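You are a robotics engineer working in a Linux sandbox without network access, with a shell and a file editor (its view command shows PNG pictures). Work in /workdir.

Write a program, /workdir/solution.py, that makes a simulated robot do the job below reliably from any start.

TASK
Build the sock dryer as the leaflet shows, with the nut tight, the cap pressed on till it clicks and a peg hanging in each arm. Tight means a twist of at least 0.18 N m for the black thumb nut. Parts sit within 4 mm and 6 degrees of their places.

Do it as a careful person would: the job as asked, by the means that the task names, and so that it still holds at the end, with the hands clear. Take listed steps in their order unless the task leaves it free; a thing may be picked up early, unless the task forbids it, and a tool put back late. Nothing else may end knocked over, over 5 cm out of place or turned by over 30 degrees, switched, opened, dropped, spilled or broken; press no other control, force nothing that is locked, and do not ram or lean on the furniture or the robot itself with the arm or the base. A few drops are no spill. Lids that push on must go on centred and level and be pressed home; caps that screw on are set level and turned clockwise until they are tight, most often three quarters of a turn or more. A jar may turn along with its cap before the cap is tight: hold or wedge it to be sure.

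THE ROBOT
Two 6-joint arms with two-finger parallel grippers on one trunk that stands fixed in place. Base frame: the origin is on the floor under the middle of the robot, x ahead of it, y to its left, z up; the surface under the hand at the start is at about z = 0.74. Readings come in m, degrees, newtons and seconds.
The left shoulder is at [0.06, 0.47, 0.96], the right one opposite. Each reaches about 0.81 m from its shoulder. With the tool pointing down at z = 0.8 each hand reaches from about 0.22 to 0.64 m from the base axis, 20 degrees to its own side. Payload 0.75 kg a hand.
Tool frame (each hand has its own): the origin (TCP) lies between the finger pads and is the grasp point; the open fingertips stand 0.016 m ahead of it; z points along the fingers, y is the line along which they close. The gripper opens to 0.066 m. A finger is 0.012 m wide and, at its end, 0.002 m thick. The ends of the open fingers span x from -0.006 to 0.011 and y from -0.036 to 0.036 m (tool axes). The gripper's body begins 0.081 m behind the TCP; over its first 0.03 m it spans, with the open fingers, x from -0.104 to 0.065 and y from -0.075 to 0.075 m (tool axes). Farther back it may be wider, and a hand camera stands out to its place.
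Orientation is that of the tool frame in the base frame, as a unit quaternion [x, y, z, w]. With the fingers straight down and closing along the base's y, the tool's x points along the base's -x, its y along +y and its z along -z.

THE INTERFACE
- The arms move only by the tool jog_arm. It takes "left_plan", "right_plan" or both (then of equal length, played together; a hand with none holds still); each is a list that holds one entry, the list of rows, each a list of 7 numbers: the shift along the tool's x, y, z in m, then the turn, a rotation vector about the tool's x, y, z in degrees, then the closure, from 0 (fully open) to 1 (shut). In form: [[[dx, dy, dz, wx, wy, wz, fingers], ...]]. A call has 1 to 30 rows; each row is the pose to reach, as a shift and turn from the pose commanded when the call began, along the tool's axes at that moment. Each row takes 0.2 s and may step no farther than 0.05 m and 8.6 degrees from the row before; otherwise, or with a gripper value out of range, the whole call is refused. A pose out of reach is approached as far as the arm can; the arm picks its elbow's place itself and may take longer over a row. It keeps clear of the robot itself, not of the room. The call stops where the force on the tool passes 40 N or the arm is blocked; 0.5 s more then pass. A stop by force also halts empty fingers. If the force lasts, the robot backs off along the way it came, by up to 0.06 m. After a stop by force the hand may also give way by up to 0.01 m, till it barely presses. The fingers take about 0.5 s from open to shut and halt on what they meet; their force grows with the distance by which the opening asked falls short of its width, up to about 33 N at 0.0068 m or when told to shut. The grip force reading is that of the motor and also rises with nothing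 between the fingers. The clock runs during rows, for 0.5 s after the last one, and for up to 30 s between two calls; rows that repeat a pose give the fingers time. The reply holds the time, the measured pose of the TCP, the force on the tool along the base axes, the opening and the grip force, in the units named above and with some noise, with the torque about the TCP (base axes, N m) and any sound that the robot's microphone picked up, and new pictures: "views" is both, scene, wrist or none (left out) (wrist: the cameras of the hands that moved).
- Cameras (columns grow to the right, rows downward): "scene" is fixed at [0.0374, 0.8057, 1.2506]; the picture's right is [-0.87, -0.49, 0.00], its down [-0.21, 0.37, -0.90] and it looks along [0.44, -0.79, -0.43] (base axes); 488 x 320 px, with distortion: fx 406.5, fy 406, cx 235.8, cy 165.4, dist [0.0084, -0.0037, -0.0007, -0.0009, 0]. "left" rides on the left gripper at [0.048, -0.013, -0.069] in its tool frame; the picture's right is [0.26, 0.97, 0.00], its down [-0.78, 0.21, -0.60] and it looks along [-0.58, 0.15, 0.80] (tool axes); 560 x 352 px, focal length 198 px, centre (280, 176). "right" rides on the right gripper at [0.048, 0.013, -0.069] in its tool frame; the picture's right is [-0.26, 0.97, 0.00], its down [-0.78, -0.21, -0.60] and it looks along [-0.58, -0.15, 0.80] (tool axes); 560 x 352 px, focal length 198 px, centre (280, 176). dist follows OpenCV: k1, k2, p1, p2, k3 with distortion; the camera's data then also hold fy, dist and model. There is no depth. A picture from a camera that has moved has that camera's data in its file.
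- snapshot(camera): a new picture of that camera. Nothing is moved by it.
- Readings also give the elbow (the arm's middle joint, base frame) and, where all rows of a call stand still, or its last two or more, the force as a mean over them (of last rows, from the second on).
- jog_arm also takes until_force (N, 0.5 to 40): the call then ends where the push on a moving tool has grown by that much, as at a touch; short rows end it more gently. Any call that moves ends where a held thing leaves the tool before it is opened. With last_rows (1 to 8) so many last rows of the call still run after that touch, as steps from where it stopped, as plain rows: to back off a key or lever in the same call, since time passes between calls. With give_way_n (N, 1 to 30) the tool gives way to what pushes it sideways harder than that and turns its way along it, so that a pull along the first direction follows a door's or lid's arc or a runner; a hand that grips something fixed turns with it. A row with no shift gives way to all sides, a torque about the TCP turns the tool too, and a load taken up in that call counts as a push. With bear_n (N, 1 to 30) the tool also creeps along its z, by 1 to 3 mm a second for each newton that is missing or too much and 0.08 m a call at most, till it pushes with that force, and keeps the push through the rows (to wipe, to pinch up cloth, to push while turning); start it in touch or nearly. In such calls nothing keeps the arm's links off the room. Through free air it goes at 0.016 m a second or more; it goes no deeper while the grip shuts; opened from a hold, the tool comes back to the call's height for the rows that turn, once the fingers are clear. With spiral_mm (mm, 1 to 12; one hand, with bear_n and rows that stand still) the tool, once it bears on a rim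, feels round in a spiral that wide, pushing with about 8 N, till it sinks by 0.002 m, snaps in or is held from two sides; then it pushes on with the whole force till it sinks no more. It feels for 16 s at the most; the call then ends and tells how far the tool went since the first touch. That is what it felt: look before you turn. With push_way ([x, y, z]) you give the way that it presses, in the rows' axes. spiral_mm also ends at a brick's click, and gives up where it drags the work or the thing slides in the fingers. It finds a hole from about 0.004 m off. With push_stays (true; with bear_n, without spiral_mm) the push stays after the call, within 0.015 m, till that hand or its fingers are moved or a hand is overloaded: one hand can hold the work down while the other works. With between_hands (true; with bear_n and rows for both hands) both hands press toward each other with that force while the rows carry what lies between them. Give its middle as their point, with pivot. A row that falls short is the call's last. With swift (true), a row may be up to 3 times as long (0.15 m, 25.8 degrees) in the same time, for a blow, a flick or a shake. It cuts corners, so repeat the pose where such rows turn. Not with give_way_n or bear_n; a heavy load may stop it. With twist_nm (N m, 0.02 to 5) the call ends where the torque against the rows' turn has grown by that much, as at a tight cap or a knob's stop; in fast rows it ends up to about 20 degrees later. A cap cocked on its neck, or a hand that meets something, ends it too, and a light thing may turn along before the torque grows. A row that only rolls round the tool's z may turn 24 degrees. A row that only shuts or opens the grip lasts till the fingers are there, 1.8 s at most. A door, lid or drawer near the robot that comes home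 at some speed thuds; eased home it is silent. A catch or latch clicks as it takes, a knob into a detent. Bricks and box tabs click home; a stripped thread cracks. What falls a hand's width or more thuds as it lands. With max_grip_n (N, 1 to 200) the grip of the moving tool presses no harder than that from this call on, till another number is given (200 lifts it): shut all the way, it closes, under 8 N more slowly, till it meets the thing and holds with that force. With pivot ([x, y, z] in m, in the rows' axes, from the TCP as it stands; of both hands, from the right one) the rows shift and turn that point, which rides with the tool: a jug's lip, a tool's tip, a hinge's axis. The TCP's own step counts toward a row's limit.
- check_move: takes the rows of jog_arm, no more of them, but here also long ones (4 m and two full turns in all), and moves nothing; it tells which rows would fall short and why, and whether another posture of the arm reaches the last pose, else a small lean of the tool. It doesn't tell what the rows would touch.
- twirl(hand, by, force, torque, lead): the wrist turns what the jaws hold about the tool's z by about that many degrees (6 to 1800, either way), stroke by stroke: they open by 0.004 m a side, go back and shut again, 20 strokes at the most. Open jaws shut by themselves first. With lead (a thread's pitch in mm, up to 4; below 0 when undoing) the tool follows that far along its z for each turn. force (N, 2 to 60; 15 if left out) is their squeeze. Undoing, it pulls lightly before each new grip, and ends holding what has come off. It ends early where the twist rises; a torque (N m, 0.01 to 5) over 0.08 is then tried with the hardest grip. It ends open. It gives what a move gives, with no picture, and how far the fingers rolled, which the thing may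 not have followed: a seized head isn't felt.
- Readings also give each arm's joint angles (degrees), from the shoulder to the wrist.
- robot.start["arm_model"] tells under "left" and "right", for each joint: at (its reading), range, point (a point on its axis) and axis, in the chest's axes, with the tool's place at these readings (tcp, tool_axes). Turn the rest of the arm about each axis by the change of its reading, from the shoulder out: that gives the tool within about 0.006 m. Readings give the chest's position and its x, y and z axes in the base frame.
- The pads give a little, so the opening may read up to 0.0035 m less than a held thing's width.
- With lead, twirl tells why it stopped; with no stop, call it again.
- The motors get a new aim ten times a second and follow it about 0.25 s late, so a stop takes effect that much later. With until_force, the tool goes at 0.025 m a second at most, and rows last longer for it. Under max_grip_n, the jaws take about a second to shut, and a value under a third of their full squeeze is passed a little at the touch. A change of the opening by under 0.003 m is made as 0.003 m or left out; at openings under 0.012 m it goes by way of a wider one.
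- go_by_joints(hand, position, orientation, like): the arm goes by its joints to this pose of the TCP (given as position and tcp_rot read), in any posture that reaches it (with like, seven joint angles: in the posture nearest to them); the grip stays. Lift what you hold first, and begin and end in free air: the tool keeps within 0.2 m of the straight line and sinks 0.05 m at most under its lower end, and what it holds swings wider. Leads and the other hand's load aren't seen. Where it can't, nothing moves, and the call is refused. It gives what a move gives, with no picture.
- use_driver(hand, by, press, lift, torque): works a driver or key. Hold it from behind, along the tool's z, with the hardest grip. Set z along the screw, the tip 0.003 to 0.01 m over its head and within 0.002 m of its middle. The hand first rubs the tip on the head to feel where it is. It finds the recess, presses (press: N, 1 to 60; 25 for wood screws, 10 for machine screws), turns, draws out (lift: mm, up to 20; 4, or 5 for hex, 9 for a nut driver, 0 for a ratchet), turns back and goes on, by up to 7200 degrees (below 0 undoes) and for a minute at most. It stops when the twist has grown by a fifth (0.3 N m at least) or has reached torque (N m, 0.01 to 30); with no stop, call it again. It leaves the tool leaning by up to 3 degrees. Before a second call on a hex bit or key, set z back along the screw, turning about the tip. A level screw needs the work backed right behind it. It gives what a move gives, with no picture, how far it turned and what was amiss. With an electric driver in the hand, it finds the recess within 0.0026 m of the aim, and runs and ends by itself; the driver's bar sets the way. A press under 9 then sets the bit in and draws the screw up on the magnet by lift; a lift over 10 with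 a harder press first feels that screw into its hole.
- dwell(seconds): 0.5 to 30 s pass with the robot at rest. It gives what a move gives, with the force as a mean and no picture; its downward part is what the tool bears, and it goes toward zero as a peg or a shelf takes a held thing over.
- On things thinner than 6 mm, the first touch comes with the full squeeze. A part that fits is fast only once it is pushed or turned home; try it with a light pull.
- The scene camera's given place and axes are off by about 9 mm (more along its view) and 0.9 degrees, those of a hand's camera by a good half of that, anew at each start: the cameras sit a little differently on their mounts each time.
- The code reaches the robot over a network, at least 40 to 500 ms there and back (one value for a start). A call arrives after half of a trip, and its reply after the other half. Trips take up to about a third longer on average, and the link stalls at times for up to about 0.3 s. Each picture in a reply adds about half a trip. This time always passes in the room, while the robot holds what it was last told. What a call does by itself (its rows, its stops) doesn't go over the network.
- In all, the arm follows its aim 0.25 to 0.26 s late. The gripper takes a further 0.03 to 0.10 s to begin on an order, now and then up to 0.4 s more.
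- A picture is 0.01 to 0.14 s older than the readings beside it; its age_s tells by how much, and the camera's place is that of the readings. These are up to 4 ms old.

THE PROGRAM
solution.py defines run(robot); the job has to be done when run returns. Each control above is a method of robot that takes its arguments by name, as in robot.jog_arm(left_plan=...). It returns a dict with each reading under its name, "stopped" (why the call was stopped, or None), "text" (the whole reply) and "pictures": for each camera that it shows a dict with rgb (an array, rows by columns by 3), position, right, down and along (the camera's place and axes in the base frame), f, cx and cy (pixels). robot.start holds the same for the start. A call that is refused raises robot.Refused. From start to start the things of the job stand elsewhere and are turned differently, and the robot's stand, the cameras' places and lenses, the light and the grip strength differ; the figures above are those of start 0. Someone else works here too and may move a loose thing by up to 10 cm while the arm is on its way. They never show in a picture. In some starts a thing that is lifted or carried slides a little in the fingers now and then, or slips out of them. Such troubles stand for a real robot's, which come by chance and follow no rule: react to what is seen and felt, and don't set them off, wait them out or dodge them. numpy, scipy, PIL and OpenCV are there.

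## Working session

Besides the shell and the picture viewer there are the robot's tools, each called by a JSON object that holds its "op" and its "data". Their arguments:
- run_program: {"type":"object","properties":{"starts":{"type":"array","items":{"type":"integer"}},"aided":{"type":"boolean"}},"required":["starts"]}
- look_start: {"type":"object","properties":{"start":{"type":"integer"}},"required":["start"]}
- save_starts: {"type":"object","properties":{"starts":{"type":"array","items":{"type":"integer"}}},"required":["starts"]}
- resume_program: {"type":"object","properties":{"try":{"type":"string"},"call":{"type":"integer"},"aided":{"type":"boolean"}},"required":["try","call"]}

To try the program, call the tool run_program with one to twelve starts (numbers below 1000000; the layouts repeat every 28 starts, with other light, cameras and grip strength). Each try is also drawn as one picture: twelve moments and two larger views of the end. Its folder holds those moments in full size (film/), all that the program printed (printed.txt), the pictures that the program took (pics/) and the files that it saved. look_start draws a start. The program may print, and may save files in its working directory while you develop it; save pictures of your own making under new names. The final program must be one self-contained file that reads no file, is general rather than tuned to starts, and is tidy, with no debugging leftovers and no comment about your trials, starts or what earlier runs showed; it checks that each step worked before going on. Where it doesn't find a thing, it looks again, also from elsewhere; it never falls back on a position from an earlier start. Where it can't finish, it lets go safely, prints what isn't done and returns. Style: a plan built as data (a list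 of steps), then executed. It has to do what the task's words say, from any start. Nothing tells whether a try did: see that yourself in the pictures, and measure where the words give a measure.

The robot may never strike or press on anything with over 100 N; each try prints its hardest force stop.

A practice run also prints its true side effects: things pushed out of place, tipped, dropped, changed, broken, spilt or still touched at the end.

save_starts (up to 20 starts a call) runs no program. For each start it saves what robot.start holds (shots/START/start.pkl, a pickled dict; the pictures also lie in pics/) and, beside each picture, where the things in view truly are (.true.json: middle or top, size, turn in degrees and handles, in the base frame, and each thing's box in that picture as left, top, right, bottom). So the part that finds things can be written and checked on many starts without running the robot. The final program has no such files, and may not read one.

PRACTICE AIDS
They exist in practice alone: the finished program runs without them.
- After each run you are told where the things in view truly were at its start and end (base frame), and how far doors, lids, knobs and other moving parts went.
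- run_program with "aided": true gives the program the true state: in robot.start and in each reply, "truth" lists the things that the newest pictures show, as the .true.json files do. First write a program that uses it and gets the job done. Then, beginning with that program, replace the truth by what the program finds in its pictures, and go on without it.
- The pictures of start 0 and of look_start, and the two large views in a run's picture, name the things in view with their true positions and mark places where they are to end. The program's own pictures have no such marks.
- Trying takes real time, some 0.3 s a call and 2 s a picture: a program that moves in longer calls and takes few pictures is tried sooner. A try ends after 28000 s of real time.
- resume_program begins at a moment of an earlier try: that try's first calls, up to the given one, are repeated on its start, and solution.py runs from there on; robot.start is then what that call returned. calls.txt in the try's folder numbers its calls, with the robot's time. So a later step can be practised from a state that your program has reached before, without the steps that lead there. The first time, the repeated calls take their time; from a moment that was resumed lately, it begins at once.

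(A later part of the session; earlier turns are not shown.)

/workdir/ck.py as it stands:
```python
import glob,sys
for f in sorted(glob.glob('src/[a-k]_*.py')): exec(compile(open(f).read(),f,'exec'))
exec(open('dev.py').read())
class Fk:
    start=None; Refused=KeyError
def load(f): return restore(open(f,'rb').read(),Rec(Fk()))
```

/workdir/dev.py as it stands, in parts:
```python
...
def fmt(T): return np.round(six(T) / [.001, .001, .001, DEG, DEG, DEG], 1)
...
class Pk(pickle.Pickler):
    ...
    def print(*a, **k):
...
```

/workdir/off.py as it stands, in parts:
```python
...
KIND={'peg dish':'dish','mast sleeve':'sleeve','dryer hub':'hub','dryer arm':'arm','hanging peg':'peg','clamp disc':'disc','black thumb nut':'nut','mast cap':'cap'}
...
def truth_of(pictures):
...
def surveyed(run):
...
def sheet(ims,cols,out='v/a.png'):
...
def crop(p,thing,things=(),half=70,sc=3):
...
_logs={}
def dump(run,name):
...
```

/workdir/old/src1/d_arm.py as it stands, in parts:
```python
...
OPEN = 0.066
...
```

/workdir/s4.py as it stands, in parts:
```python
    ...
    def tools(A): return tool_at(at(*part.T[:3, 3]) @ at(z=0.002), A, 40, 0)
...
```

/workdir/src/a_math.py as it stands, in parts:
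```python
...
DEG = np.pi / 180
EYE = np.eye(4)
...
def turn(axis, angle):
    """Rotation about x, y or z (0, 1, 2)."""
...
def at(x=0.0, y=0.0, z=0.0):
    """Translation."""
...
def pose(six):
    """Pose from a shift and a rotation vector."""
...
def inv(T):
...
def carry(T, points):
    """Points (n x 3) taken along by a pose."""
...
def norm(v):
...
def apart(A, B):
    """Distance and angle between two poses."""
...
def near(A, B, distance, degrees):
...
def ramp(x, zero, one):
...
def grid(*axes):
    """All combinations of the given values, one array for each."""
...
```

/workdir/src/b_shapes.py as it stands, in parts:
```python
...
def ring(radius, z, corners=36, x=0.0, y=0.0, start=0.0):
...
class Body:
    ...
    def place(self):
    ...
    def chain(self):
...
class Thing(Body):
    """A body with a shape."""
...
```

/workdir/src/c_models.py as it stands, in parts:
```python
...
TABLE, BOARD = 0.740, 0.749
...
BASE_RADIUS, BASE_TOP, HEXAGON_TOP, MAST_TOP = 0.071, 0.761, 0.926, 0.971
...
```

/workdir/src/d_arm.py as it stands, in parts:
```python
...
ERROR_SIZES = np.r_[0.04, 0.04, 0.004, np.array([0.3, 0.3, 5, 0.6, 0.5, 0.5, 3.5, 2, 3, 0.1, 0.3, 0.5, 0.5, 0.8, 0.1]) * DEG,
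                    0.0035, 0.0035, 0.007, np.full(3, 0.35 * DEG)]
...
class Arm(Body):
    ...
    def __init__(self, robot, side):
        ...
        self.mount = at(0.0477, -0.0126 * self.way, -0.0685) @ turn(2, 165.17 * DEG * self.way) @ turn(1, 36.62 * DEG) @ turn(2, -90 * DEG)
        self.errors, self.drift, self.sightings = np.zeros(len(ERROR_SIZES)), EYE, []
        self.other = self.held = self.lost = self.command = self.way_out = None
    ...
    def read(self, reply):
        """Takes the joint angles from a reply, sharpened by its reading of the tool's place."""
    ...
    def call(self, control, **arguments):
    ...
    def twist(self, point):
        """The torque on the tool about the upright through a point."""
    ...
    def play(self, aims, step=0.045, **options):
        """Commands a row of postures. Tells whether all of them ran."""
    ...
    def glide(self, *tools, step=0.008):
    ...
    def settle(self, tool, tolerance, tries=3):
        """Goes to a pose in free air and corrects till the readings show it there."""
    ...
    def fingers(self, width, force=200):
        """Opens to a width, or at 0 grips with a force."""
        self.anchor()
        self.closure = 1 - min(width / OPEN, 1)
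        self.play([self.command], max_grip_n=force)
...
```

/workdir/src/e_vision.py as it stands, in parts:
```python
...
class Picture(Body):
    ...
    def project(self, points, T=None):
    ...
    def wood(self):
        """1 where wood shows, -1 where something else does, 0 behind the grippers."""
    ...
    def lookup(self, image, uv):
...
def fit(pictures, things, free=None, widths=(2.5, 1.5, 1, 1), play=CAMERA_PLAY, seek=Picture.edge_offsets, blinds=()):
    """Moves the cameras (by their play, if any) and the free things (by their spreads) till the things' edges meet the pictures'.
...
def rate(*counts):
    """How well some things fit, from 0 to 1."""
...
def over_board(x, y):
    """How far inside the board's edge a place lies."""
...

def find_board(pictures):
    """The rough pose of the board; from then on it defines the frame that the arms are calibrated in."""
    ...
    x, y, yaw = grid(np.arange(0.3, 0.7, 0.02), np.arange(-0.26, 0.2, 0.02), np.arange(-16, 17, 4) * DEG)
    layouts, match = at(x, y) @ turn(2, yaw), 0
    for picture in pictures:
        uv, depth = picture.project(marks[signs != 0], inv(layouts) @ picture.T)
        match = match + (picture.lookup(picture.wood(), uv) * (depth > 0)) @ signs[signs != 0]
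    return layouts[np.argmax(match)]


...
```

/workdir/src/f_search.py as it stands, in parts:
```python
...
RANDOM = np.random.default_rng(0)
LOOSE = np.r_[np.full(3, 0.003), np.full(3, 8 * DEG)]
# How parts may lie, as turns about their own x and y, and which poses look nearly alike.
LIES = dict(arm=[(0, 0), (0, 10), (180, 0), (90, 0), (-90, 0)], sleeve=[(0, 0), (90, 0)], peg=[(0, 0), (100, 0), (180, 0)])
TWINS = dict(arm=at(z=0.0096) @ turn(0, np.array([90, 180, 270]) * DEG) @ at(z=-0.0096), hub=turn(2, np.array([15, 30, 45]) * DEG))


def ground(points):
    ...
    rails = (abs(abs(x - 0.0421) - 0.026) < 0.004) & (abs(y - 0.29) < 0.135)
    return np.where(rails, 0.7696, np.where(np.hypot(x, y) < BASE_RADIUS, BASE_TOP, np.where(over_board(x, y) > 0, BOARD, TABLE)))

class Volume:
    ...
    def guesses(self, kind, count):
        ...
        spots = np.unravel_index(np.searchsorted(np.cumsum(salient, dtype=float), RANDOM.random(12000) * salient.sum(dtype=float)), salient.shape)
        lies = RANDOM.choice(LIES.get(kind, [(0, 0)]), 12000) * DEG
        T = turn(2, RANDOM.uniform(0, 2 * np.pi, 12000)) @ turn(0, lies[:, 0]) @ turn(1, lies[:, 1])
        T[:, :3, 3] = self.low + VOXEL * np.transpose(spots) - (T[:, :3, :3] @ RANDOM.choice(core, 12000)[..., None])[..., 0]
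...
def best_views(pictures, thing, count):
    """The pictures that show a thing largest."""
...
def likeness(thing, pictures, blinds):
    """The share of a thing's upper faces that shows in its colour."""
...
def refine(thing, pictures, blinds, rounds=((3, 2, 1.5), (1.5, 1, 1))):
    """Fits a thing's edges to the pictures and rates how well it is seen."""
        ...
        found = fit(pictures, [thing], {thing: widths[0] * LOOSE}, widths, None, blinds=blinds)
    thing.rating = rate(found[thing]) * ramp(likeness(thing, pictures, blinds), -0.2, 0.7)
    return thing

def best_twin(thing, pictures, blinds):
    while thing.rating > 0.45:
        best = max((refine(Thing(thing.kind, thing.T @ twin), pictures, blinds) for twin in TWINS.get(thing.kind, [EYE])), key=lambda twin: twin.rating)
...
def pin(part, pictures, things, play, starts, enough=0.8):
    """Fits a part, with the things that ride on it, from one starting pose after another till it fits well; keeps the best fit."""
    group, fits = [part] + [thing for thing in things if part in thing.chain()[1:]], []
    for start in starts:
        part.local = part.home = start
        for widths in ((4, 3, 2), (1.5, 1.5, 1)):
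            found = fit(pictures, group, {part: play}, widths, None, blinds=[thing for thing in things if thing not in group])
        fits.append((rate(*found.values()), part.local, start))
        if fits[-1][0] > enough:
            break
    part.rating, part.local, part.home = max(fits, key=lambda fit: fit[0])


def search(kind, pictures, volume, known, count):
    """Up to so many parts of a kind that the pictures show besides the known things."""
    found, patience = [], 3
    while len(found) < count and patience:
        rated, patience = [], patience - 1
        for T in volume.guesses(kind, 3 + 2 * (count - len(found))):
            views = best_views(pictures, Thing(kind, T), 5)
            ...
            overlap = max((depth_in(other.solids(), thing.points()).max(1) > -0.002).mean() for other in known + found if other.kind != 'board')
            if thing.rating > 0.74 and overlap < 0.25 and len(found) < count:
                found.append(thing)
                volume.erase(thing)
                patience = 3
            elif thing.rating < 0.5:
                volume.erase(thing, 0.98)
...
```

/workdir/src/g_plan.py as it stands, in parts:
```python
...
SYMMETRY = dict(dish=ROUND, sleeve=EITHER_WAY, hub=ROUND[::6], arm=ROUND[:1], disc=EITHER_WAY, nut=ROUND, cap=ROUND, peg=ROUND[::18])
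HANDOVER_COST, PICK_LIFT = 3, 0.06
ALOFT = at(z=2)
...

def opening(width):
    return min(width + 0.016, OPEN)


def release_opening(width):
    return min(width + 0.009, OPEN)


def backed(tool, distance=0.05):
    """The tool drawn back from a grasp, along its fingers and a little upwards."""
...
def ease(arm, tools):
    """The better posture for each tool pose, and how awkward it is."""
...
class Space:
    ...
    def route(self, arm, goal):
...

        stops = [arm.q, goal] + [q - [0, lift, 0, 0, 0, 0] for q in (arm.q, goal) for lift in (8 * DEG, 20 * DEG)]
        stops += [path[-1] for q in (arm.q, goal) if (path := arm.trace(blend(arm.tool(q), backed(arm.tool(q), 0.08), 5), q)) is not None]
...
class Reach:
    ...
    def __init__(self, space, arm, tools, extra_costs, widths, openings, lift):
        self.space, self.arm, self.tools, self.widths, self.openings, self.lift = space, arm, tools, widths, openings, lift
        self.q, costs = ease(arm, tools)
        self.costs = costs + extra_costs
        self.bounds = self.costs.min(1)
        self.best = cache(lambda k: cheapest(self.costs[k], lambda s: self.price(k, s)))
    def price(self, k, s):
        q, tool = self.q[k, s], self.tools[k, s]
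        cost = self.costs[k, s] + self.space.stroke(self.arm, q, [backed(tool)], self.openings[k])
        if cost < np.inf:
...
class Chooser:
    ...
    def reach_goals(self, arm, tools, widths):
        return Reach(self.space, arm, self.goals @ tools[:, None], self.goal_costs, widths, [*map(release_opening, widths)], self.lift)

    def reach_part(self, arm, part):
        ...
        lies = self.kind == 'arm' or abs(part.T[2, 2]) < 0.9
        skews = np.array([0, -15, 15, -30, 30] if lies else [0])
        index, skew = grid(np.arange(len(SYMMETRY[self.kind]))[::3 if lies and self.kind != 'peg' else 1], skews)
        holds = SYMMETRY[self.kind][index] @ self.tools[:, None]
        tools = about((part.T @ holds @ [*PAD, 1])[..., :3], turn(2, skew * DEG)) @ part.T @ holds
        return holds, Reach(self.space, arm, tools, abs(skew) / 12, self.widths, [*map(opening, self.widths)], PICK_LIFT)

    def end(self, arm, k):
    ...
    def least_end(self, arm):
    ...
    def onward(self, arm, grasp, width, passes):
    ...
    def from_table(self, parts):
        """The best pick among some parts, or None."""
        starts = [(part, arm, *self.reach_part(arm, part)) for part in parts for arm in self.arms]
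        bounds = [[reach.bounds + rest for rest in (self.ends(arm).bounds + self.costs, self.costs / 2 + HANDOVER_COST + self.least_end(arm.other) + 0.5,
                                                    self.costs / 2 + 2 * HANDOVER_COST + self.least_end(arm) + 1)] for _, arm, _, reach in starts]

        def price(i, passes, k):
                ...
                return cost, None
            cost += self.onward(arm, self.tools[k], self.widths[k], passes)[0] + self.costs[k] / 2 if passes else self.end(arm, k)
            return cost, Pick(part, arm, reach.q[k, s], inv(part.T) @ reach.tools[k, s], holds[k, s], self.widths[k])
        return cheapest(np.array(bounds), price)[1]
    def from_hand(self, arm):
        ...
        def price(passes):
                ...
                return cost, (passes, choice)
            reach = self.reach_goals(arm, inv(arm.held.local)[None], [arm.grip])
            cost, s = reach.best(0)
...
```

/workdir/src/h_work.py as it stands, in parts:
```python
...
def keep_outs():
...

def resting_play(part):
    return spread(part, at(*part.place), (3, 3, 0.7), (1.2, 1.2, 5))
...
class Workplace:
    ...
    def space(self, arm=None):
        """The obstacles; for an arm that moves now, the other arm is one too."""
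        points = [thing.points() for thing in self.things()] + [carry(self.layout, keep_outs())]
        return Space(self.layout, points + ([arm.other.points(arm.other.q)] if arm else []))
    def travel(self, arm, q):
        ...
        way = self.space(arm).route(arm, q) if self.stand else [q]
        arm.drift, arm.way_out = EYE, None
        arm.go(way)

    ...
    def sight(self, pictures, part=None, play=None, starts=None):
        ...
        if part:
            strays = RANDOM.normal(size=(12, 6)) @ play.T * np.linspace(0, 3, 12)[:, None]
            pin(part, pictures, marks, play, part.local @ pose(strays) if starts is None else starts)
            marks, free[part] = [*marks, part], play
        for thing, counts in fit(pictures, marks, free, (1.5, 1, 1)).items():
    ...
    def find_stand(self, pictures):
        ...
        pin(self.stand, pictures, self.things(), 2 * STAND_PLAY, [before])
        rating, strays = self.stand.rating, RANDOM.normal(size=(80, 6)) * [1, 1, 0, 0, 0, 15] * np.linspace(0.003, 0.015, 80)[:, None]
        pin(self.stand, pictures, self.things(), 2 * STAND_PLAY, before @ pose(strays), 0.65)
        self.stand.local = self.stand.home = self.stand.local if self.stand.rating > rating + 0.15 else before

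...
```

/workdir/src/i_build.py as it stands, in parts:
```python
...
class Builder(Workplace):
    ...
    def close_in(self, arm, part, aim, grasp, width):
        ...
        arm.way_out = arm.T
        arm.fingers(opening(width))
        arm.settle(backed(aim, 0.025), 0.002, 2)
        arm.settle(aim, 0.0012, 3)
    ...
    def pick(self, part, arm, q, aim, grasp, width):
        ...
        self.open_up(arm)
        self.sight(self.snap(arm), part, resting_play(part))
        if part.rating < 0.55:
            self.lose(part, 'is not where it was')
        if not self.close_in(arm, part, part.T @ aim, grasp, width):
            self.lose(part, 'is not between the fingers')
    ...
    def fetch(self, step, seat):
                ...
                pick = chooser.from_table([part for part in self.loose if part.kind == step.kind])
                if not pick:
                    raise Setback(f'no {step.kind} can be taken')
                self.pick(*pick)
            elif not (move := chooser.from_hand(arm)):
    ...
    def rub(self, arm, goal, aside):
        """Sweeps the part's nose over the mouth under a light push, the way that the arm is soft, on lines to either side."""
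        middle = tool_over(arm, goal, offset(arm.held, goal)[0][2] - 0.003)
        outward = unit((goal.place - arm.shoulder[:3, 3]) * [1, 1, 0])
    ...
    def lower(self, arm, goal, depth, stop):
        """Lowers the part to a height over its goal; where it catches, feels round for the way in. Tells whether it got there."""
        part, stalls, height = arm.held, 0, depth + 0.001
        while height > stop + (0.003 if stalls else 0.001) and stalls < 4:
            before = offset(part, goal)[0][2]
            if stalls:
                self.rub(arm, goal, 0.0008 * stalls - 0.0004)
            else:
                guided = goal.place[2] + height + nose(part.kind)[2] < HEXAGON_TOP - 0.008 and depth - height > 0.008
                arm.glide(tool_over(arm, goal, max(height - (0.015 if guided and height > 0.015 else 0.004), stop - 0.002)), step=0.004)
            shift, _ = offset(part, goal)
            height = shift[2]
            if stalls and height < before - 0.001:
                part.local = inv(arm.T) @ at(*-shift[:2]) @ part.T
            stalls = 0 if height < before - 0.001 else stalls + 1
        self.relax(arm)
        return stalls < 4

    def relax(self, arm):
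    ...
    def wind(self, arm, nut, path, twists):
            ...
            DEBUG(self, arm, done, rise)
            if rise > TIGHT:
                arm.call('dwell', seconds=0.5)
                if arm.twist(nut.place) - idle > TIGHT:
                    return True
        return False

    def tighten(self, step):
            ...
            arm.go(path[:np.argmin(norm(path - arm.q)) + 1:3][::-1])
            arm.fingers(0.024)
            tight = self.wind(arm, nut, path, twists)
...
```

View /workdir/start0/pics/000_scene.png

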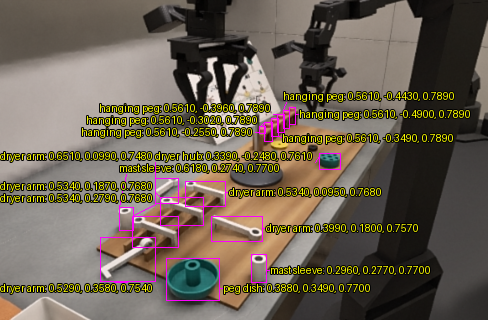

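```bash
cd /workdir && ls runs/026_start17/*.pkl | grep ck_; cat t33.py; echo ------; cat t32.py; echo -----; cat t31.py; grep -v "wind\|   sight\|   take" runs/026_start17/trace.txt | cut -c1-200 | sed -n 1,80p
```

```text
runs/026_start17/ck_00.pkl
runs/026_start17/ck_01.pkl
runs/026_start17/ck_02.pkl
runs/026_start17/ck_03.pkl
runs/026_start17/ck_04.pkl
runs/026_start17/ck_05.pkl
runs/026_start17/ck_06.pkl
runs/026_start17/ck_07.pkl
runs/026_start17/ck_08.pkl
runs/026_start17/ck_09.pkl
from off import *
b=load('runs/026_start17/ck_09.pkl'); step=PLAN[9]; seat=Body(step.seat,b.placed['hub'])
part=[t for t in b.loose if t.kind=='arm'][0]; print(fmt(part.T), np.round(part.T[:3,:3],2))
c=Chooser(b.space(),b.arms,'arm',seat.T,step.depth+HOVER); arm=b.arms[0]
holds,R=c.reach_part(arm,part)
for k,s in zip(*np.nonzero(R.costs<np.inf)):
    T=R.tools[k,s]; print(k,s,c.widths[k],np.round(carry(c.tools[k],PAD[None])[0],3),np.round(T[:3,2],2),round(R.costs[k,s],1),np.round(R.q[k,s]/DEG),round(1000*c.space.hand_gap(T,opening(c.widths[k])),1),R.price(k,s)[0])
print(len(c.tools),[(np.round(np.degrees(np.arctan2(t[1,2],t[0,2]))),np.round(np.degrees(np.arccos(-t[2,2])))) for t,w in zip(c.tools,c.widths) if w>.02][::2])
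------
from off import *
out=[]
for run in ('026_start0','026_start4','026_start17'):
    d,log=logged(run); b=Builder(Rec(Fk()))
    for n,name,kw,r in log:
        if name!='jog_arm': continue
        for a in b.arms:
            if a.side+'_plan' in kw:
                a.read(r); u,f,t=a.frames(a.q); w=carry(f,np.array([[FOREARM,0,0]]))[0]
                P=np.concatenate([x.points() for x in hand_at(t,.066)]); i=np.argmin(norm(P[:,:2]))
                out.append((norm(w[:2]),run,n,a.side[0],np.round(w,3),np.round(P[i],3),np.round(a.q[0]/DEG),any('reach' in k for k in r)))
out.sort(key=lambda o:o[0]); last=None
for o in out[:60]:
    if last is None or norm(o[4]-last)>.01 or o[-1]: print(round(o[0],3),*o[1:])
    last=o[4]
-----
from off import *
# drift of held parts in the hand, from the truth
for run in sys.argv[1:]:
    d,log=logged(run); prev={}
    for n,name,kw,r in log:
        if 'left_position' not in r: continue
        for s in ('left','right'):
            T=EYE.copy(); T[:3,:3]=Rotation.from_quat(r[s+'_tcp_rot']).as_matrix(); T[:3,3]=r[s+'_position']
            c=[t for t in r.get('truth',[]) if norm(np.array(t['centre'])-T[:3,3])<.07] if r[s+'_grip_force']>15 and r[s+'_width']>.003 else []
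            if not c: prev.pop(s,None); continue
            t=min(c,key=lambda t:norm(np.array(t['centre'])-T[:3,3])); p=carry(inv(T),np.array([t['centre']]))[0]
            if s in prev and prev[s][0]==t['name'] and norm(p-prev[s][1])>.0045: print(run,n,s,t['name'],np.round(1000*(p-prev[s][1]),1),t['tilt'],prev[s][2],r[s+'_width'])
            prev[s]=t['name'],p,t['tilt']
   gather 83 24 dish:0.85 hub:0.97 disc:0.80 arm:0.88 arm:0.84 arm:0.83 arm:0.82 arm:0.89 arm:0.75 sleeve:0.82 nut:0.86 cap:0.76 missing ['sleeve']
   gather 83 24 sleeve:0.83 missing []
CK 00 call 83 t 134 20:35:45
   pick 1.7s left w 0.0254 part [0.468 0.208 0.77 ] pad [-0.    -0.     0.008] z [ 0.74 -0.46 -0.5 ] q [-35.  34. 129.   1. -42.   3.]
   from_hand 0.0s left (0, (array([-43.,  63.,  53., -73.,  26.,  91.]), np.float64(0.79)))
   rub 111 0.4 [  0.7  -0.7 191.6] [  0.2  -0.6 188.1]
   rub 113 0.4 [  1.5  -0.6 189.5] [ -0.9  -1.4 183.9]
   rub 115 0.4 [  2.2  -0.5 185. ] [ -0.2   0.5 177.7]
   rub 117 0.4 [  0.2  -0.9 178.3] [  0.   -0.8 173.1]
   rub 121 0.4 [  0.9  -0.3 161.1] [  1.8   1.8 156. ]
   rub 123 0.4 [  1.2  -1.8 159. ] [ -0.4  -0.6 156.6]
   rub 125 0.4 [  1.6  -0.6 156.2] [  0.7   0.3 151.5]
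   rub 127 0.4 [  0.3  -0.8 151.7] [ -0.7   0.4 144.7]
   lower 143 True [ -0.4  -0.2 206.7] [ 1.  -1.   1.2]
   accept True [0.3 0.3 0.1] 0.2 0.82
CK 01 call 152 t 289 20:37:19
   pick 2.3s right w 0.026 part [0.389 0.124 0.77 ] pad [-0.  0. -0.] z [-0.08  0.76 -0.65] q [ 53.  62.  55.  56.  40. -84.]
   from_hand 0.0s right (0, (array([ 27.,  50.,  68.,  56.,  55., -97.]), np.float64(0.832)))
   lower 199 True [ -0.4   0.2 163.3] [0.4 0.1 1.4]
   accept True [ 0.3 -0.2  0.7] 0.8 0.89
CK 02 call 208 t 370 20:38:11
   pick 3.3s left w 0.026 part [0.437 0.354 0.771] pad [-0. -0.  0.] z [ 0.82  0.28 -0.5 ] q [-42.  34. 135. -63. -54.  13.]
   from_hand 0.1s left (0, (array([-56.,  55.,  55.,  63.,  25., -68.]), np.float64(0.874)))
   rub 263 0.4 [ 0.5  0.  71. ] [ 0.4  0.1 68.7]
   lower 276 True [ -0.2   0.2 122.3] [-0.9 -0.9  0.7]
   accept True [-0.2 -0.1  0.4] 0.7 0.8
CK 03 call 285 t 474 20:39:15
   pick 1.5s right w 0.058 part [ 0.522 -0.241  0.761] pad [ 0. -0. -0.] z [ 0.18 -0.47 -0.87] q [ 38.  53.  67. -33.  74. 120.]
   from_hand 0.0s right (0, (array([39., 37., 67.,  2., 48., -9.]), np.float64(0.907)))
   lower 331 True [-0.6 -0.1 80.2] [ 0.1 -0.4  1.2]
   accept True [-0.  -0.4  0.8] 0.1 0.94
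CK 04 call 339 t 551 20:40:05
   pick 6.6s left w 0.0264 part [0.384 0.363 0.752] pad [ 0.041 -0.     0.011] z [-0.09  0.56 -0.82] q [-39.  41.  97.  28.  72.  31.]
   from_hand 0.1s left (np.int64(1), (array([-0.02,  0.  ,  0.01]), np.float64(0.0092)))
   from_hand 0.0s right (0, (array([ 41.,  39.,  67., -17.,  29.,  19.]), np.float64(0.915)))
   lower 394 True [ 0.   1.2 22. ] [-0.7 -0.4 -0.4]
   accept True [-0.3 -1.2  1.5] 4.5 0.77
CK 05 call 403 t 648 20:41:21
   pick 4.2s left w 0.0092 part [0.589 0.233 0.768] pad [-0.04 -0.    0.01] z [ 0.26  0.01 -0.97] q [-30.  43.  80.  14.  46. -34.]
   from_hand 0.3s left (np.int64(1), (array([0.015, 0.   , 0.01 ]), np.float64(0.0129)))
   from_hand 0.0s right (0, (array([ 22.,  46.,  86., -54., -55., -55.]), np.float64(0.916)))
   lower 480 True [-0.1 -0.3 22.6] [0.1 0.5 0.4]
   accept True [-1.2  0.8  1.8] 5.4 0.78
CK 06 call 489 t 766 20:42:41
   pick 2.5s left w 0.0092 part [0.589 0.187 0.768] pad [-0.04  0.    0.01] z [ 0.26 -0.01 -0.96] q [-34.  46.  72.  14.  50. -37.]
   from_hand 0.1s left (np.int64(1), (array([0.015, 0.   , 0.01 ]), np.float64(0.0129)))
   from_hand 0.0s right (0, (array([ 61.,  57.,  61.,  73., -63.,  32.]), np.float64(0.916)))
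   lower 546 True [ 0.2 -0.8 20. ] [ 0.2 -0.3  1.2]
   accept True [0.2 0.  0.6] 2.4 0.85
CK 07 call 555 t 876 20:43:54
   pick 2.2s left w 0.0092 part [0.589 0.141 0.768] pad [-0.04  0.    0.01] z [ 0.26 -0.01 -0.96] q [-38.  52.  62.  14.  56. -41.]
   from_hand 0.2s left (np.int64(1), (array([0.015, 0.   , 0.01 ]), np.float64(0.0129)))
   from_hand 0.0s right (0, (array([ 48.,  36., 108.,  48., -63.,  64.]), np.float64(0.916)))
   lower 603 True [-0.3  0.3 21.4] [ 0.2 -0.3  0.3]
   accept True [2.  1.4 1.5] 5.9 0.87
CK 08 call 612 t 959 20:44:48
   pick 1.3s left w 0.0092 part [0.589 0.325 0.787] pad [-0.04  0.    0.01] z [ 0.26  0.01 -0.97] q [-20.  37.  91.  12.  39. -23.]
   from_hand 0.1s left (np.int64(1), (array([0.015, 0.   , 0.01 ]), np.float64(0.0129)))
   from_hand 0.0s right (0, (array([ 40.,  35., 110., -29., -58., -74.]), np.float64(0.918)))
   lower 668 True [ 1.3 -0.1 24.5] [-0.2  0.7  0.8]
   accept False [ 2.1  0.4 -2. ] 9.1 0.19
>> 677 arm 5: the arm is not seen in its seat
   accept False [1.5 1.4 9.7] 5.5 0.14
   gather 704 4 missing ['arm']
>> 704 arm 5: no arm can be taken
>> 704 arm 5: no arm can be taken
>> 704 arm 5: no arm can be taken
>> 704 arm 5: no arm can be taken
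>> 704 arm 5: no arm can be taken
>> 704 arm 5: no arm can be taken
>> 704 arm 5: no arm can be taken
CK 09 call 704 t 1108 20:46:19
>> 704 FAILED 9 arm 5
```

```bash
cd /workdir && export OMP_NUM_THREADS=1 OPENBLAS_NUM_THREADS=1 && python3 t33.py
```

```text
[701.5 135.5 747.6  -8.8   6.9  82.2] [[ 0.13 -0.99 -0.01]
 [ 0.98  0.13  0.18]
 [-0.18 -0.03  0.98]]
176 4 0.0264 [0.041 0.    0.011] [ 0.54 -0.32 -0.78] 3.7 [-24.  68.  41.  -5.  33.   5.] -1.9 inf
178 2 0.0264 [0.041 0.    0.011] [ 0.6  -0.54 -0.59] 2.4 [-20.  65.  56. -65.  21.  75.] -9.4 inf
284 [(np.float64(45.0), np.float64(15.0)), (np.float64(135.0), np.float64(15.0)), (np.float64(135.0), np.float64(30.0)), (np.float64(135.0), np.float64(45.0)), (np.float64(135.0), np.float64(60.0)), (np.float64(135.0), np.float64(75.0)), (np.float64(180.0), np.float64(15.0)), (np.float64(180.0), np.float64(30.0)), (np.float64(180.0), np.float64(45.0)), (np.float64(180.0), np.float64(60.0)), (np.float64(180.0), np.float64(75.0)), (np.float64(-135.0), np.float64(15.0)), (np.float64(-135.0), np.float64(30.0)), (np.float64(-135.0), np.float64(45.0)), (np.float64(-135.0), np.float64(60.0)), (np.float64(-135.0), np.float64(75.0)), (np.float64(-45.0), np.float64(15.0))]
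```

```bash
cd /workdir && cat > t34.py <<'E'
import json,glob,numpy as np
for s in range(28):
    T=[]
    for f in glob.glob(f'shots/{s}/**/*.true.json',recursive=True):
        d=json.load(open(f)); d=d if isinstance(d,list) else d.get('things',d)
        for t in d:
            c=t.get('centre',t.get('middle'))
            if c and not any(u['name']==t['name'] and np.linalg.norm(np.array(u['centre'])-c)<.006 for u in T): t['centre']=c; T.append(t)
    out=[]
    for t in T:
        c=np.array(t['centre']); r=min(np.hypot(c[0]-.06,c[1]-y) for y in(.47,-.47))
        if r>.62 and t['name'] in('dryer arm','mast sleeve','peg dish','dryer hub','clamp disc','black thumb nut','mast cap','hanging peg'): out.append(f"{t['name'][-6:]} {r:.2f} {c.tolist()} y{t.get('yaw')} t{t.get('tilt')}")
    print(s,len(T),*out,sep=' | ')
E
python3 t34.py
```

```text
0 | 16 | er arm 0.70 [0.651, 0.099, 0.748] y-77.0 t10
1 | 16 | er arm 0.71 [0.656, 0.09, 0.748] y-82.0 t10
2 | 16 | sleeve 0.67 [0.657, 0.164, 0.752] y-98.0 t90
3 | 16 | sleeve 0.66 [0.71, 0.349, 0.752] y-100.0 t90
4 | 16 | sleeve 0.72 [0.675, 0.093, 0.761] y-171.0 t0 | er arm 0.66 [0.659, 0.194, 0.748] y109.0 t10
5 | 16 | er arm 0.64 [0.645, 0.21, 0.748] y-101.0 t10
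6 | 16 | er arm 0.70 [0.653, 0.1, 0.752] y146.0 t5
7 | 16
8 | 16 | er arm 0.69 [0.64, 0.089, 0.748] y-90.0 t10
9 | 16 | er arm 0.66 [0.652, 0.177, 0.748] y106.0 t10
10 | 16 | sleeve 0.67 [0.691, 0.25, 0.761] y-9.0 t0 | ng peg 0.63 [0.611, -0.155, 0.789] y-90.0 t0
11 | 16 | er arm 0.72 [0.639, 0.044, 0.748] y-82.0 t10
12 | 16 | er arm 0.64 [0.658, 0.247, 0.748] y77.0 t10
13 | 16 | er arm 0.66 [0.695, 0.276, 0.749] y96.0 t90
14 | 16 | er arm 0.70 [0.643, 0.088, 0.748] y-85.0 t10
15 | 16 | er arm 0.67 [0.657, 0.159, 0.748] y-116.0 t10
16 | 16
17 | 16 | er arm 0.72 [0.697, 0.135, 0.748] y82.0 t10
18 | 16 | sleeve 0.71 [0.667, 0.099, 0.761] y34.0 t0 | er arm 0.62 [0.643, 0.254, 0.748] y94.0 t10
19 | 16 | er arm 0.67 [0.656, 0.156, 0.749] y123.0 t90
20 | 16 | sleeve 0.69 [0.662, 0.125, 0.752] y81.0 t90 | er arm 0.64 [0.534, 0.045, 0.768] y0.0 t0
21 | 16 | er arm 0.64 [0.66, 0.242, 0.748] y-74.0 t10
22 | 16 | sleeve 0.69 [0.702, 0.212, 0.761] y-70.0 t0 | ng peg 0.63 [0.611, -0.155, 0.789] y-90.0 t0 | er arm 0.66 [0.713, 0.357, 0.756] y-72.0 t180
23 | 16 | er arm 0.62 [0.584, 0.137, 0.768] y0.0 t0 | er arm 0.65 [0.584, 0.091, 0.768] y0.0 t0 | er arm 0.67 [0.584, 0.045, 0.768] y0.0 t0
24 | 16
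25 | 16
26 | 16 | er hub 0.63 [0.595, -0.144, 0.761] y43.0 t0 | ng peg 0.68 [0.661, -0.155, 0.789] y-90.0 t0 | ng peg 0.66 [0.661, -0.202, 0.789] y-90.0 t0 | ng peg 0.64 [0.661, -0.249, 0.789] y-90.0 t0 | ng peg 0.63 [0.661, -0.296, 0.789] y-90.0 t0 | er arm 0.69 [0.737, 0.331, 0.749] y93.0 t90
27 | 16 | er arm 0.65 [0.661, 0.231, 0.749] y-83.0 t90
```

```bash
cd /workdir && cp -r src old/src2 && cat > ed1.py <<'E'
def sub(f,a,b,n=1):
    s=open('src/'+f).read(); assert s.count(a)>=1,(f,a); assert n!=1 or s.count(a)==1,(f,a,s.count(a)); open('src/'+f,'w').write(s.replace(a,b))
E
cat > e1.py <<'E'
from ed1 import sub
f='f_search.py'
sub(f,'''LIES = dict(arm=[(0, 0), (0, 10), (180, 0), (90, 0), (-90, 0)], sleeve=[(0, 0), (90, 0)], peg=[(0, 0), (100, 0), (180, 0)])
TWINS = dict(arm=at(z=0.0096) @ turn(0, np.array([90, 180, 270]) * DEG) @ at(z=-0.0096), hub=turn(2, np.array([15, 30, 45]) * DEG))
''','''LIES = dict(arm=[(0, 0), (0, 10), (180, 0), (90, -5), (-90, -5), (90, -11), (-90, -11)], sleeve=[(0, 0), (90, 0)], disc=[(0, 0)],
            dish=[(0, 0), (0, 0), (108, 0), (146, 0), (180, 0)], hub=[(0, 0), (0, 0), (90, 0), (180, 0)],
            nut=[(0, 0), (37, 0), (180, 0)], cap=[(0, 0), (90, 0), (180, 0)], peg=[(0, 0), (81, 0), (81, 0), (180, 0)])
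TWINS = dict(arm=at(z=0.0096) @ turn(0, np.array([90, 180, 270]) * DEG) @ at(z=-0.0096), hub=turn(2, np.array([15, 30, 45]) * DEG),
             nut=at(z=0.0062) @ turn(0, [np.pi]), cap=turn(0, [np.pi]), peg=turn(2, [np.pi / 2]))
''')
sub(f,'''    return np.where(rails, 0.7696, np.where(np.hypot(x, y) < BASE_RADIUS, BASE_TOP, np.where(over_board(x, y) > 0, BOARD, TABLE)))''',
'''    return np.select([rails, np.hypot(x, y) < 0.04, np.hypot(x, y) < BASE_RADIUS, over_board(x, y) > 0], [0.7696, 0.7736, BASE_TOP, BOARD], TABLE)''')
sub(f,'''LIES.get(kind, [(0, 0)])''','''LIES[kind]''')
sub(f,'''@ turn(0, lies[:, 0]) @ turn(1, lies[:, 1])''','''@ turn(1, lies[:, 1]) @ turn(0, lies[:, 0])''')
sub(f,'''    thing.rating = rate(found[thing]) * ramp(likeness(thing, pictures, blinds), -0.2, 0.7)
''','''    doubt = dict(hub=0.12, dish=0.05, nut=0.04, cap=0.04).get(thing.kind, 0) * (thing.T[2, 2] < -0.5)
    thing.rating = rate(found[thing]) * ramp(likeness(thing, pictures, blinds), -0.2, 0.7) - doubt
''')
sub(f,'''    while thing.rating > 0.45:''','''    while thing.rating > 0.35:''')
sub(f,'''    """Fits a part, with the things that ride on it, from one starting pose after another till it fits well; keeps the best fit."""
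    group, fits = [part] + [thing for thing in things if part in thing.chain()[1:]], []
    for start in starts:
''','''    """Fits a part, with the things that ride on it, from one starting pose after another; the later ones must fit clearly better."""
    group, fits = [part] + [thing for thing in things if part in thing.chain()[1:]], []
    for start, doubt in zip(starts, [0, *np.linspace(0.04, 0.07, len(starts))]):
''')
sub(f,'''        fits.append((rate(*found.values()), part.local, start))
        if fits[-1][0] > enough:
            break
    part.rating, part.local, part.home = max(fits, key=lambda fit: fit[0])
''','''        fits.append((rate(*found.values()) - doubt, rate(*found.values()), part.local, start))
        _, part.rating, part.local, part.home = max(fits, key=lambda fit: fit[0])
        if len(fits) >= 4 and part.rating > enough:
            break
''')
sub(f,'''    found, patience = [], 3
    while len(found) < count and patience:
        rated, patience = [], patience - 1
''','''    found, demands = [], list(DEMANDS)
    while len(found) < count and demands:
        rated, demand = [], demands.pop(0)
''')
sub(f,'''thing.rating > 0.74 and''','''thing.rating > demand and''')
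sub(f,'''                patience = 3
''','''                demands = list(DEMANDS)
''')
sub(f,'''LOOSE = np.r_''','''DEMANDS = (0.74, 0.74, 0.74, 0.64, 0.56)
LOOSE = np.r_''')

f='g_plan.py'
sub(f,'''HANDOVER_COST, PICK_LIFT = 3, 0.06''','''HANDOVER_COST, STOPOVER_COST, PICK_LIFT = 3, 20, 0.06''')
sub(f,'''def opening(width):
    return min(width + 0.016, OPEN)


def release_opening(width):
    return min(width + 0.009, OPEN)
''','''def opening(width, skew=0):
    return np.minimum(width + 0.016 + 0.04 * abs(skew), OPEN)


def release_opening(width):
    return np.minimum(width + 0.009, OPEN)
''')
sub(f,'''        stops = [arm.q, goal] + [q''','''        stops = [arm.q, goal, *arm.trail] + [q''')
sub(f,'''self.space, self.arm, self.tools, self.widths, self.openings, self.lift = space, arm, tools, widths, openings, lift
        self.q, costs = ease(arm, tools)
        self.costs = costs + extra_costs
''','''self.space, self.arm, self.tools, self.widths, self.lift = space, arm, tools, widths, lift
        self.q, costs = ease(arm, tools)
        self.costs, self.openings = costs + extra_costs, np.broadcast_to(openings, costs.shape)
''')
sub(f,'''[backed(tool)], self.openings[k])''','''[backed(tool)], self.openings[k, s])''')
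sub(f,'''widths, [*map(release_opening, widths)], self.lift)''','''widths, release_opening(widths[:, None]), self.lift)''')
sub(f,'''        skews = np.array([0, -15, 15, -30, 30] if lies else [0])
''','''        skews = np.array([0, -15, 15, -30, 30, -40, 40, -50, 50] if lies else [0]) * DEG
''')
sub(f,'''turn(2, skew * DEG)) @ part.T @ holds
        return holds, Reach(self.space, arm, tools, abs(skew) / 12, self.widths, [*map(opening, self.widths)], PICK_LIFT)
''','''turn(2, skew)) @ part.T @ holds
        costs = np.where((abs(tools[..., 2, 1]) > 0.5) | (self.kind == 'arm') & (self.widths[:, None] > 0.02), 1000, 5) * abs(skew)
        return holds, Reach(self.space, arm, tools, np.where(costs < 10, costs, np.inf), self.widths, opening(self.widths[:, None], skew), PICK_LIFT)
''')
sub(f,'''        """The best pick among some parts, or None."""''','''        """The best pick among some parts, or None. As a last resort a part is picked only to be set down elsewhere."""''')
sub(f,'''self.costs / 2 + 2 * HANDOVER_COST + self.least_end(arm) + 1)] for _, arm, _, reach in starts]''','''self.costs / 2 + 2 * HANDOVER_COST + self.least_end(arm) + 1, self.costs + STOPOVER_COST)]
                  for _, arm, _, reach in starts]''')
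sub(f,'''            cost += self.onward(arm, self.tools[k], self.widths[k], passes)[0] + self.costs[k] / 2 if passes else self.end(arm, k)
''','''            if passes in (1, 2):
                cost += self.onward(arm, self.tools[k], self.widths[k], passes)[0] + self.costs[k] / 2
            else:
                cost += self.costs[k] + STOPOVER_COST if passes else self.end(arm, k)
''')
sub(f,'''inv(arm.held.local)[None], [arm.grip])''','''inv(arm.held.local)[None], np.array([arm.grip]))''')

f='d_arm.py'
sub(f,'''self.errors, self.drift, self.sightings = np.zeros(len(ERROR_SIZES)), EYE, []''','''self.errors, self.drift, self.sightings, self.trail = np.zeros(len(ERROR_SIZES)), EYE, [], []''')
sub(f,'''self.closure = 1 - min(width / OPEN, 1)''','''self.closure = 1 - min(float(width) / OPEN, 1)''')

f='h_work.py'
sub(f,'''def resting_play(part):''','''def trunk():
    """The front and the top of the robot's own trunk."""
    y, way = grid(np.arange(-0.2, 0.201, 0.0125), np.arange(-0.25, 0.15, 0.0125))
    return np.c_[0.125 - np.maximum(way, 0), y, 0.975 + np.minimum(way, 0)]


def resting_play(part):''')
sub(f,'''+ [carry(self.layout, keep_outs())]''','''+ [carry(self.layout, keep_outs()), trunk()]''')
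sub(f,'''        arm.drift, arm.way_out = EYE, None
''','''        arm.drift, arm.way_out, arm.trail = EYE, None, [arm.q, *way]
''')
sub(f,'''            strays = RANDOM.normal(size=(12, 6)) @ play.T * np.linspace(0, 3, 12)[:, None]
            pin(part, pictures, marks, play, part.local @ pose(strays) if starts is None else starts)
''','''            strays = pose(RANDOM.normal(size=(30, 6)) @ play.T * np.linspace(0.5, 4, 30)[:, None])
            pin(part, pictures, marks, play, part.local @ np.array([EYE, *TWINS.get(part.kind, []), *strays]) if starts is None else starts)
''')
sub(f,'''        rating, strays = self.stand.rating, RANDOM.normal(size=(80, 6)) * [1, 1, 0, 0, 0, 15] * np.linspace(0.003, 0.015, 80)[:, None]
        pin(self.stand, pictures, self.things(), 2 * STAND_PLAY, before @ pose(strays), 0.65)
''','''        rating, strays = self.stand.rating, pose(RANDOM.normal(size=(60, 6)) * [1, 1, 0, 0, 0, 15] * np.linspace(0.003, 0.015, 60)[:, None])
        places = before @ at(*grid(*[np.arange(-0.11, 0.111, 0.004)] * 2))
        darkest = best_on_wood(pictures, places, np.r_[ring(BASE_RADIUS - 0.006, BASE_TOP), ring(BASE_RADIUS + 0.012, BOARD)], np.repeat([-1, 1], 36))
        pin(self.stand, pictures, self.things(), 2 * STAND_PLAY, [*before @ strays, *darkest @ strays[:20]], 0.65)
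''')

f='e_vision.py'
sub(f,'''def find_board(pictures):''','''def best_on_wood(pictures, poses, marks, signs):
    """The pose at which most marks lie on wood (sign 1) or off it (-1)."""
    match = 0
    for picture in pictures:
        uv, depth = picture.project(marks, inv(poses) @ picture.T)
        match = match + (picture.lookup(picture.wood(), uv) * (depth > 0)) @ signs
    return poses[np.argmax(match)]


def find_board(pictures):''')
sub(f,'''    layouts, match = at(x, y) @ turn(2, yaw), 0
    for picture in pictures:
        uv, depth = picture.project(marks[signs != 0], inv(layouts) @ picture.T)
        match = match + (picture.lookup(picture.wood(), uv) * (depth > 0)) @ signs[signs != 0]
    return layouts[np.argmax(match)]
''','''    return best_on_wood(pictures, at(x, y) @ turn(2, yaw), marks[signs != 0], signs[signs != 0])
''')

f='i_build.py'
sub(f,'''        arm.fingers(opening(width))
        arm.settle(backed''','''        arm.fingers(opening(width, apart(aim, part.T @ grasp)[1]))
        arm.settle(backed''')
sub(f,'''        self.sight(self.snap(arm), part, resting_play(part))
        if part.rating < 0.55:
            self.lose(part, 'is not where it was')
''','''        expected = part.T
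        self.sight(self.snap(arm), part, resting_play(part))
        if part.rating < 0.55:
            self.lose(part, 'is not where it was')
        if not near(expected, part.T, 0.012, 12):
            return
''')
sub(f,'''                if not pick:
                    raise''','''                if not pick:
                    self.loose = [part for part in self.loose if part.kind != step.kind]
                    raise''')
sub(f,'''        part, stalls, height = arm.held, 0, depth + 0.001
        while height > stop + (0.003 if stalls else 0.001) and stalls < 4:
            before = offset(part, goal)[0][2]
            if stalls:
                self.rub(arm, goal, 0.0008 * stalls - 0.0004)
            else:
                guided = goal.place[2] + height + nose(part.kind)[2] < HEXAGON_TOP - 0.008 and depth - height > 0.008
                arm.glide(tool_over(arm, goal, max(height - (0.015 if guided and height > 0.015 else 0.004), stop - 0.002)), step=0.004)
            shift, _ = offset(part, goal)
            height = shift[2]
            if stalls and height < before - 0.001:
                part.local = inv(arm.T) @ at(*-shift[:2]) @ part.T
            stalls = 0 if height < before - 0.001 else stalls + 1
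        self.relax(arm)
        return stalls < 4
''','''        part, stalls, height = arm.held, 0, offset(arm.held, goal)[0][2]
        while height > stop + (0.003 if stalls else 0.001) and stalls < 5:
            if stalls > 1:
                self.rub(arm, goal, 0.0008 * stalls - 0.0012)
            else:
                guided = goal.place[2] + height + nose(part.kind)[2] < HEXAGON_TOP - 0.008 and depth - height > 0.008
                arm.glide(tool_over(arm, goal, max(height - (0.015 if guided else 0.007 if stalls else 0.005), stop - 0.003)), step=0.004)
            shift, _ = offset(part, goal)
            sank, height = shift[2] < height - 0.001, shift[2]
            if stalls > 1 and sank:
                part.local = inv(arm.T) @ at(*-shift[:2]) @ part.T
            stalls = 0 if sank else stalls + 1
        self.relax(arm)
        return stalls < 5
''')
sub(f,'''offset(arm.held, goal)[0][2] - 0.003)''','''offset(arm.held, goal)[0][2] - 0.005)''')
sub(f,'''            if rise > TIGHT:
                arm.call('dwell', seconds=0.5)
                if arm.twist(nut.place) - idle > TIGHT:
                    return True
''','''            if rise > TIGHT or len(twists) > 12 and min(twists[-12:]) - idle > TIGHT - 0.04:
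                arm.call('dwell', seconds=0.5)
                if arm.twist(nut.place) > TIGHT - 0.01:
                    return True
''')
sub(f,'''arm.fingers(0.024)''','''arm.fingers(0.02)''')
sub('j_plan.py','tries=8','tries=12')
E
python3 e1.py && export OMP_NUM_THREADS=1 OPENBLAS_NUM_THREADS=1 && cat > t35.py <<'E'
from off import *
for run,name in (('026_start0','g1368'),('026_start0','g1412'),('026_start17','g0704'),('026_start4',sorted(glob.glob('runs/026_start4/g*.pkl'))[0].split('/')[-1][:5])):
    b,P,kinds=dump(run,name); t=time.time()
    if len(kinds)>1: b.loose=[t for t in b.loose if t.kind=='peg']
    n=len(b.loose)
    os.chdir('/tmp'); b.gather(P,kinds); os.chdir('/workdir')
    print(run,name,round(time.time()-t),[(t.kind,round(t.rating,2),np.round(t.place,3).tolist(),np.round(t.T[2,:3],1).tolist()) for t in b.loose[n:]])
    print('   truth',[(KIND[t['name']],t['centre'],t['tilt']) for t in truth_of(P) if KIND.get(t['name']) in kinds and t['centre'][2]<.8 and t['name']!='hanging peg'])
E
python3 t35.py
```

```text
Traceback (most recent call last):
  File "/workdir/t35.py", line 2, in <module>
    for run,name in (('026_start0','g1368'),('026_start0','g1412'),('026_start17','g0704'),('026_start4',sorted(glob.glob('runs/026_start4/g*.pkl'))[0].split('/')[-1][:5])):
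                                                                                                         ~~~~~~~~~~~~~~~~~~~~~~~~~~~~~~~~~~~~~~~~~~~^^^
IndexError: list index out of range
```

```bash
cd /workdir && ls runs/026_start4/*.pkl runs/026_start17/[gs]*.pkl| tr '\n' ' ' | cut -c1-900; echo; export OMP_NUM_THREADS=1 OPENBLAS_NUM_THREADS=1 && cat > t35.py <<'E'
from off import *
def show(b,P,kinds,n,t):
    print(round(time.time()-t),[(t.kind,round(t.rating,2),np.round(t.place,3).tolist(),np.round(t.T[2,:3],1).tolist()) for t in b.loose[n:]])
    print('   truth',[(KIND[t['name']],t['centre'],t['tilt']) for t in truth_of(P) if KIND.get(t['name']) in kinds and t['centre'][2]<.8 and t['name']!='hanging peg'])
for run,name in (('026_start0','g1368'),('026_start0','g1412'),('026_start17','g0704')):
    b,P,kinds=dump(run,name); t=time.time()
    n=len(b.loose)
    os.chdir('/tmp'); b.gather(P,kinds); os.chdir('/workdir'); show(b,P,kinds,n,t)
b,P=surveyed('026_start4'); t=time.time(); os.chdir('/tmp'); b.gather(P,COUNTS); show(b,P,COUNTS,6,t)
E
python3 t35.py
```

```text
runs/026_start17/g0083.pkl runs/026_start17/g0704.pkl runs/026_start17/s0087.pkl runs/026_start17/s0098.pkl runs/026_start17/s0105.pkl runs/026_start17/s0146.pkl runs/026_start17/s0152.pkl runs/026_start17/s0158.pkl runs/026_start17/s0169.pkl runs/026_start17/s0173.pkl runs/026_start17/s0202.pkl runs/026_start17/s0208.pkl runs/026_start17/s0213.pkl runs/026_start17/s0224.pkl runs/026_start17/s0231.pkl runs/026_start17/s0237.pkl runs/026_start17/s0279.pkl runs/026_start17/s0285.pkl runs/026_start17/s0290.pkl runs/026_start17/s0303.pkl runs/026_start17/s0309.pkl runs/026_start17/s0334.pkl runs/026_start17/s0339.pkl runs/026_start17/s0345.pkl runs/026_start17/s0359.pkl runs/026_start17/s0370.pkl runs/026_start17/s0376.pkl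 runs/026_start17/s0382.pkl runs/026_start17/s0397.pkl runs/026_start17/s0403.pkl runs/026_start17/s0408.pkl runs/026_start17/s0421.pkl runs/026_start17/s0433.pkl runs/026_

   gather 1368 4 missing ['cap']
2 []
   truth []
   gather 1412 18 cap:0.61@[ 0.545 -0.148  0.764] up 1.0 missing []
4 [('cap', np.float64(0.61), [0.545, -0.148, 0.764], [0.1, 0.1, 1.0])]
   truth []
   gather 704 4 arm:0.70@[ 0.445 -0.017  0.758] up 0.1 missing []
6 [('arm', np.float64(0.7), [0.445, -0.017, 0.758], [0.1, 1.0, 0.1])]
   truth [('arm', [0.443, -0.019, 0.758], 90), ('arm', [0.697, 0.135, 0.748], 10)]
   gather 0 24 dish:0.95 hub:0.97 disc:0.96 arm:0.90 arm:0.88 arm:0.87 arm:0.84 arm:0.75 sleeve:0.81 sleeve:0.80 nut:0.93 cap:0.92 missing ['arm']
19 [('dish', np.float64(0.95), [0.356, 0.269, 0.771], [0.0, -0.0, 1.0]), ('hub', np.float64(0.97), [0.378, -0.244, 0.761], [-0.0, 0.0, 1.0]), ('disc', np.float64(0.96), [0.463, -0.36, 0.753], [0.0, -0.0, 1.0]), ('arm', np.float64(0.9), [0.541, 0.091, 0.768], [0.0, 0.0, 1.0]), ('arm', np.float64(0.88), [0.547, 0.183, 0.768], [0.0, -0.0, 1.0]), ('arm', np.float64(0.87), [0.554, 0.275, 0.768], [0.0, 0.0, 1.0]), ('arm', np.float64(0.84), [0.551, 0.229, 0.768], [0.0, -0.0, 1.0]), ('arm', np.float64(0.75), [0.671, 0.182, 0.748], [-0.2, 0.0, 1.0]), ('sleeve', np.float64(0.81), [0.45, 0.25, 0.77], [-0.0, -0.0, 1.0]), ('sleeve', np.float64(0.8), [0.681, 0.08, 0.761], [-0.0, -0.0, 1.0]), ('nut', np.float64(0.93), [0.278, -0.33, 0.756], [0.0, -0.0, 1.0]), ('cap', np.float64(0.92), [0.29, -0.217, 0.759], [0.0, -0.0, 1.0])]
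   truth [('dish', [0.338, 0.26, 0.77], 0), ('sleeve', [0.433, 0.247, 0.77], 0), ('sleeve', [0.675, 0.093, 0.761], 0), ('hub', [0.396, -0.25, 0.761], 0), ('arm', [0.49, 0.363, 0.754], 90), ('arm', [0.534, 0.279, 0.768], 0), ('arm', [0.534, 0.233, 0.768], 0), ('arm', [0.534, 0.187, 0.768], 0), ('arm', [0.659, 0.194, 0.748], 10), ('arm', [0.534, 0.095, 0.768], 0)]
```

```bash
cd /workdir && export OMP_NUM_THREADS=1 OPENBLAS_NUM_THREADS=1 && cat > t36.py <<'E'
from off import *
ims=[]
b,P,kinds=dump('026_start0','g1412'); os.chdir('/tmp'); b.gather(P,kinds); os.chdir('/workdir')
c=b.loose[-1]; print(c.kind,fmt(c.T)); V=best_views(P,c,5)
ims+=[crop(p,c,half=30,sc=7) for p in V[:4]]
print([t for n,_,_,r in _logs['026_start0'][1] for t in r.get('truth',[]) if 'cap' in t['name']][-1:] if 0 else '')
import off
print([(n,t['centre'],t['tilt']) for n,_,_,r in off._logs['026_start0'][1] for t in r.get('truth',[]) if 'cap' in t['name']][-2:], b.layout[:3,3])
for roll in (90,):
  for yaw in range(0,360,45):
    t=refine(Thing('cap',at(*c.place[:2],.7575)@turn(2,yaw*DEG)@turn(0,roll*DEG)),V,b.things()[:-1]); print(yaw,round(t.rating,2),np.round(t.place,3),np.round(t.T[:3,2],2))
sheet(ims,4)
E
sed -i '/_logs\[.026_start0.\]\[1\] for t in r.get(.truth.,\[\]) if .cap. in t\[.name.\]\]\[-1:\]/d' t36.py; python3 t36.py
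```

```text
   gather 1412 18 cap:0.81@[ 0.545 -0.15   0.759] up -0.0 missing []
cap [ 545.2 -150.1  759.5   -8.6  122.  -118.7]
[] [ 0.48 -0.08  0.  ]
0 0.8 [ 0.545 -0.15   0.759] [ 0.18 -0.98 -0.  ]
45 0.5 [ 0.545 -0.15   0.758] [ 0.58 -0.81  0.05]
90 0.39 [ 0.546 -0.147  0.754] [ 0.98 -0.08  0.18]
135 0.32 [ 0.544 -0.149  0.756] [0.71 0.7  0.09]
180 0.45 [ 0.545 -0.149  0.759] [-0.12  0.97  0.2 ]
225 0.34 [ 0.545 -0.15   0.758] [-0.71  0.7   0.09]
270 0.48 [ 0.546 -0.15   0.753] [-1.    0.01 -0.05]
315 0.45 [ 0.546 -0.15   0.759] [-0.67 -0.72 -0.18]
```

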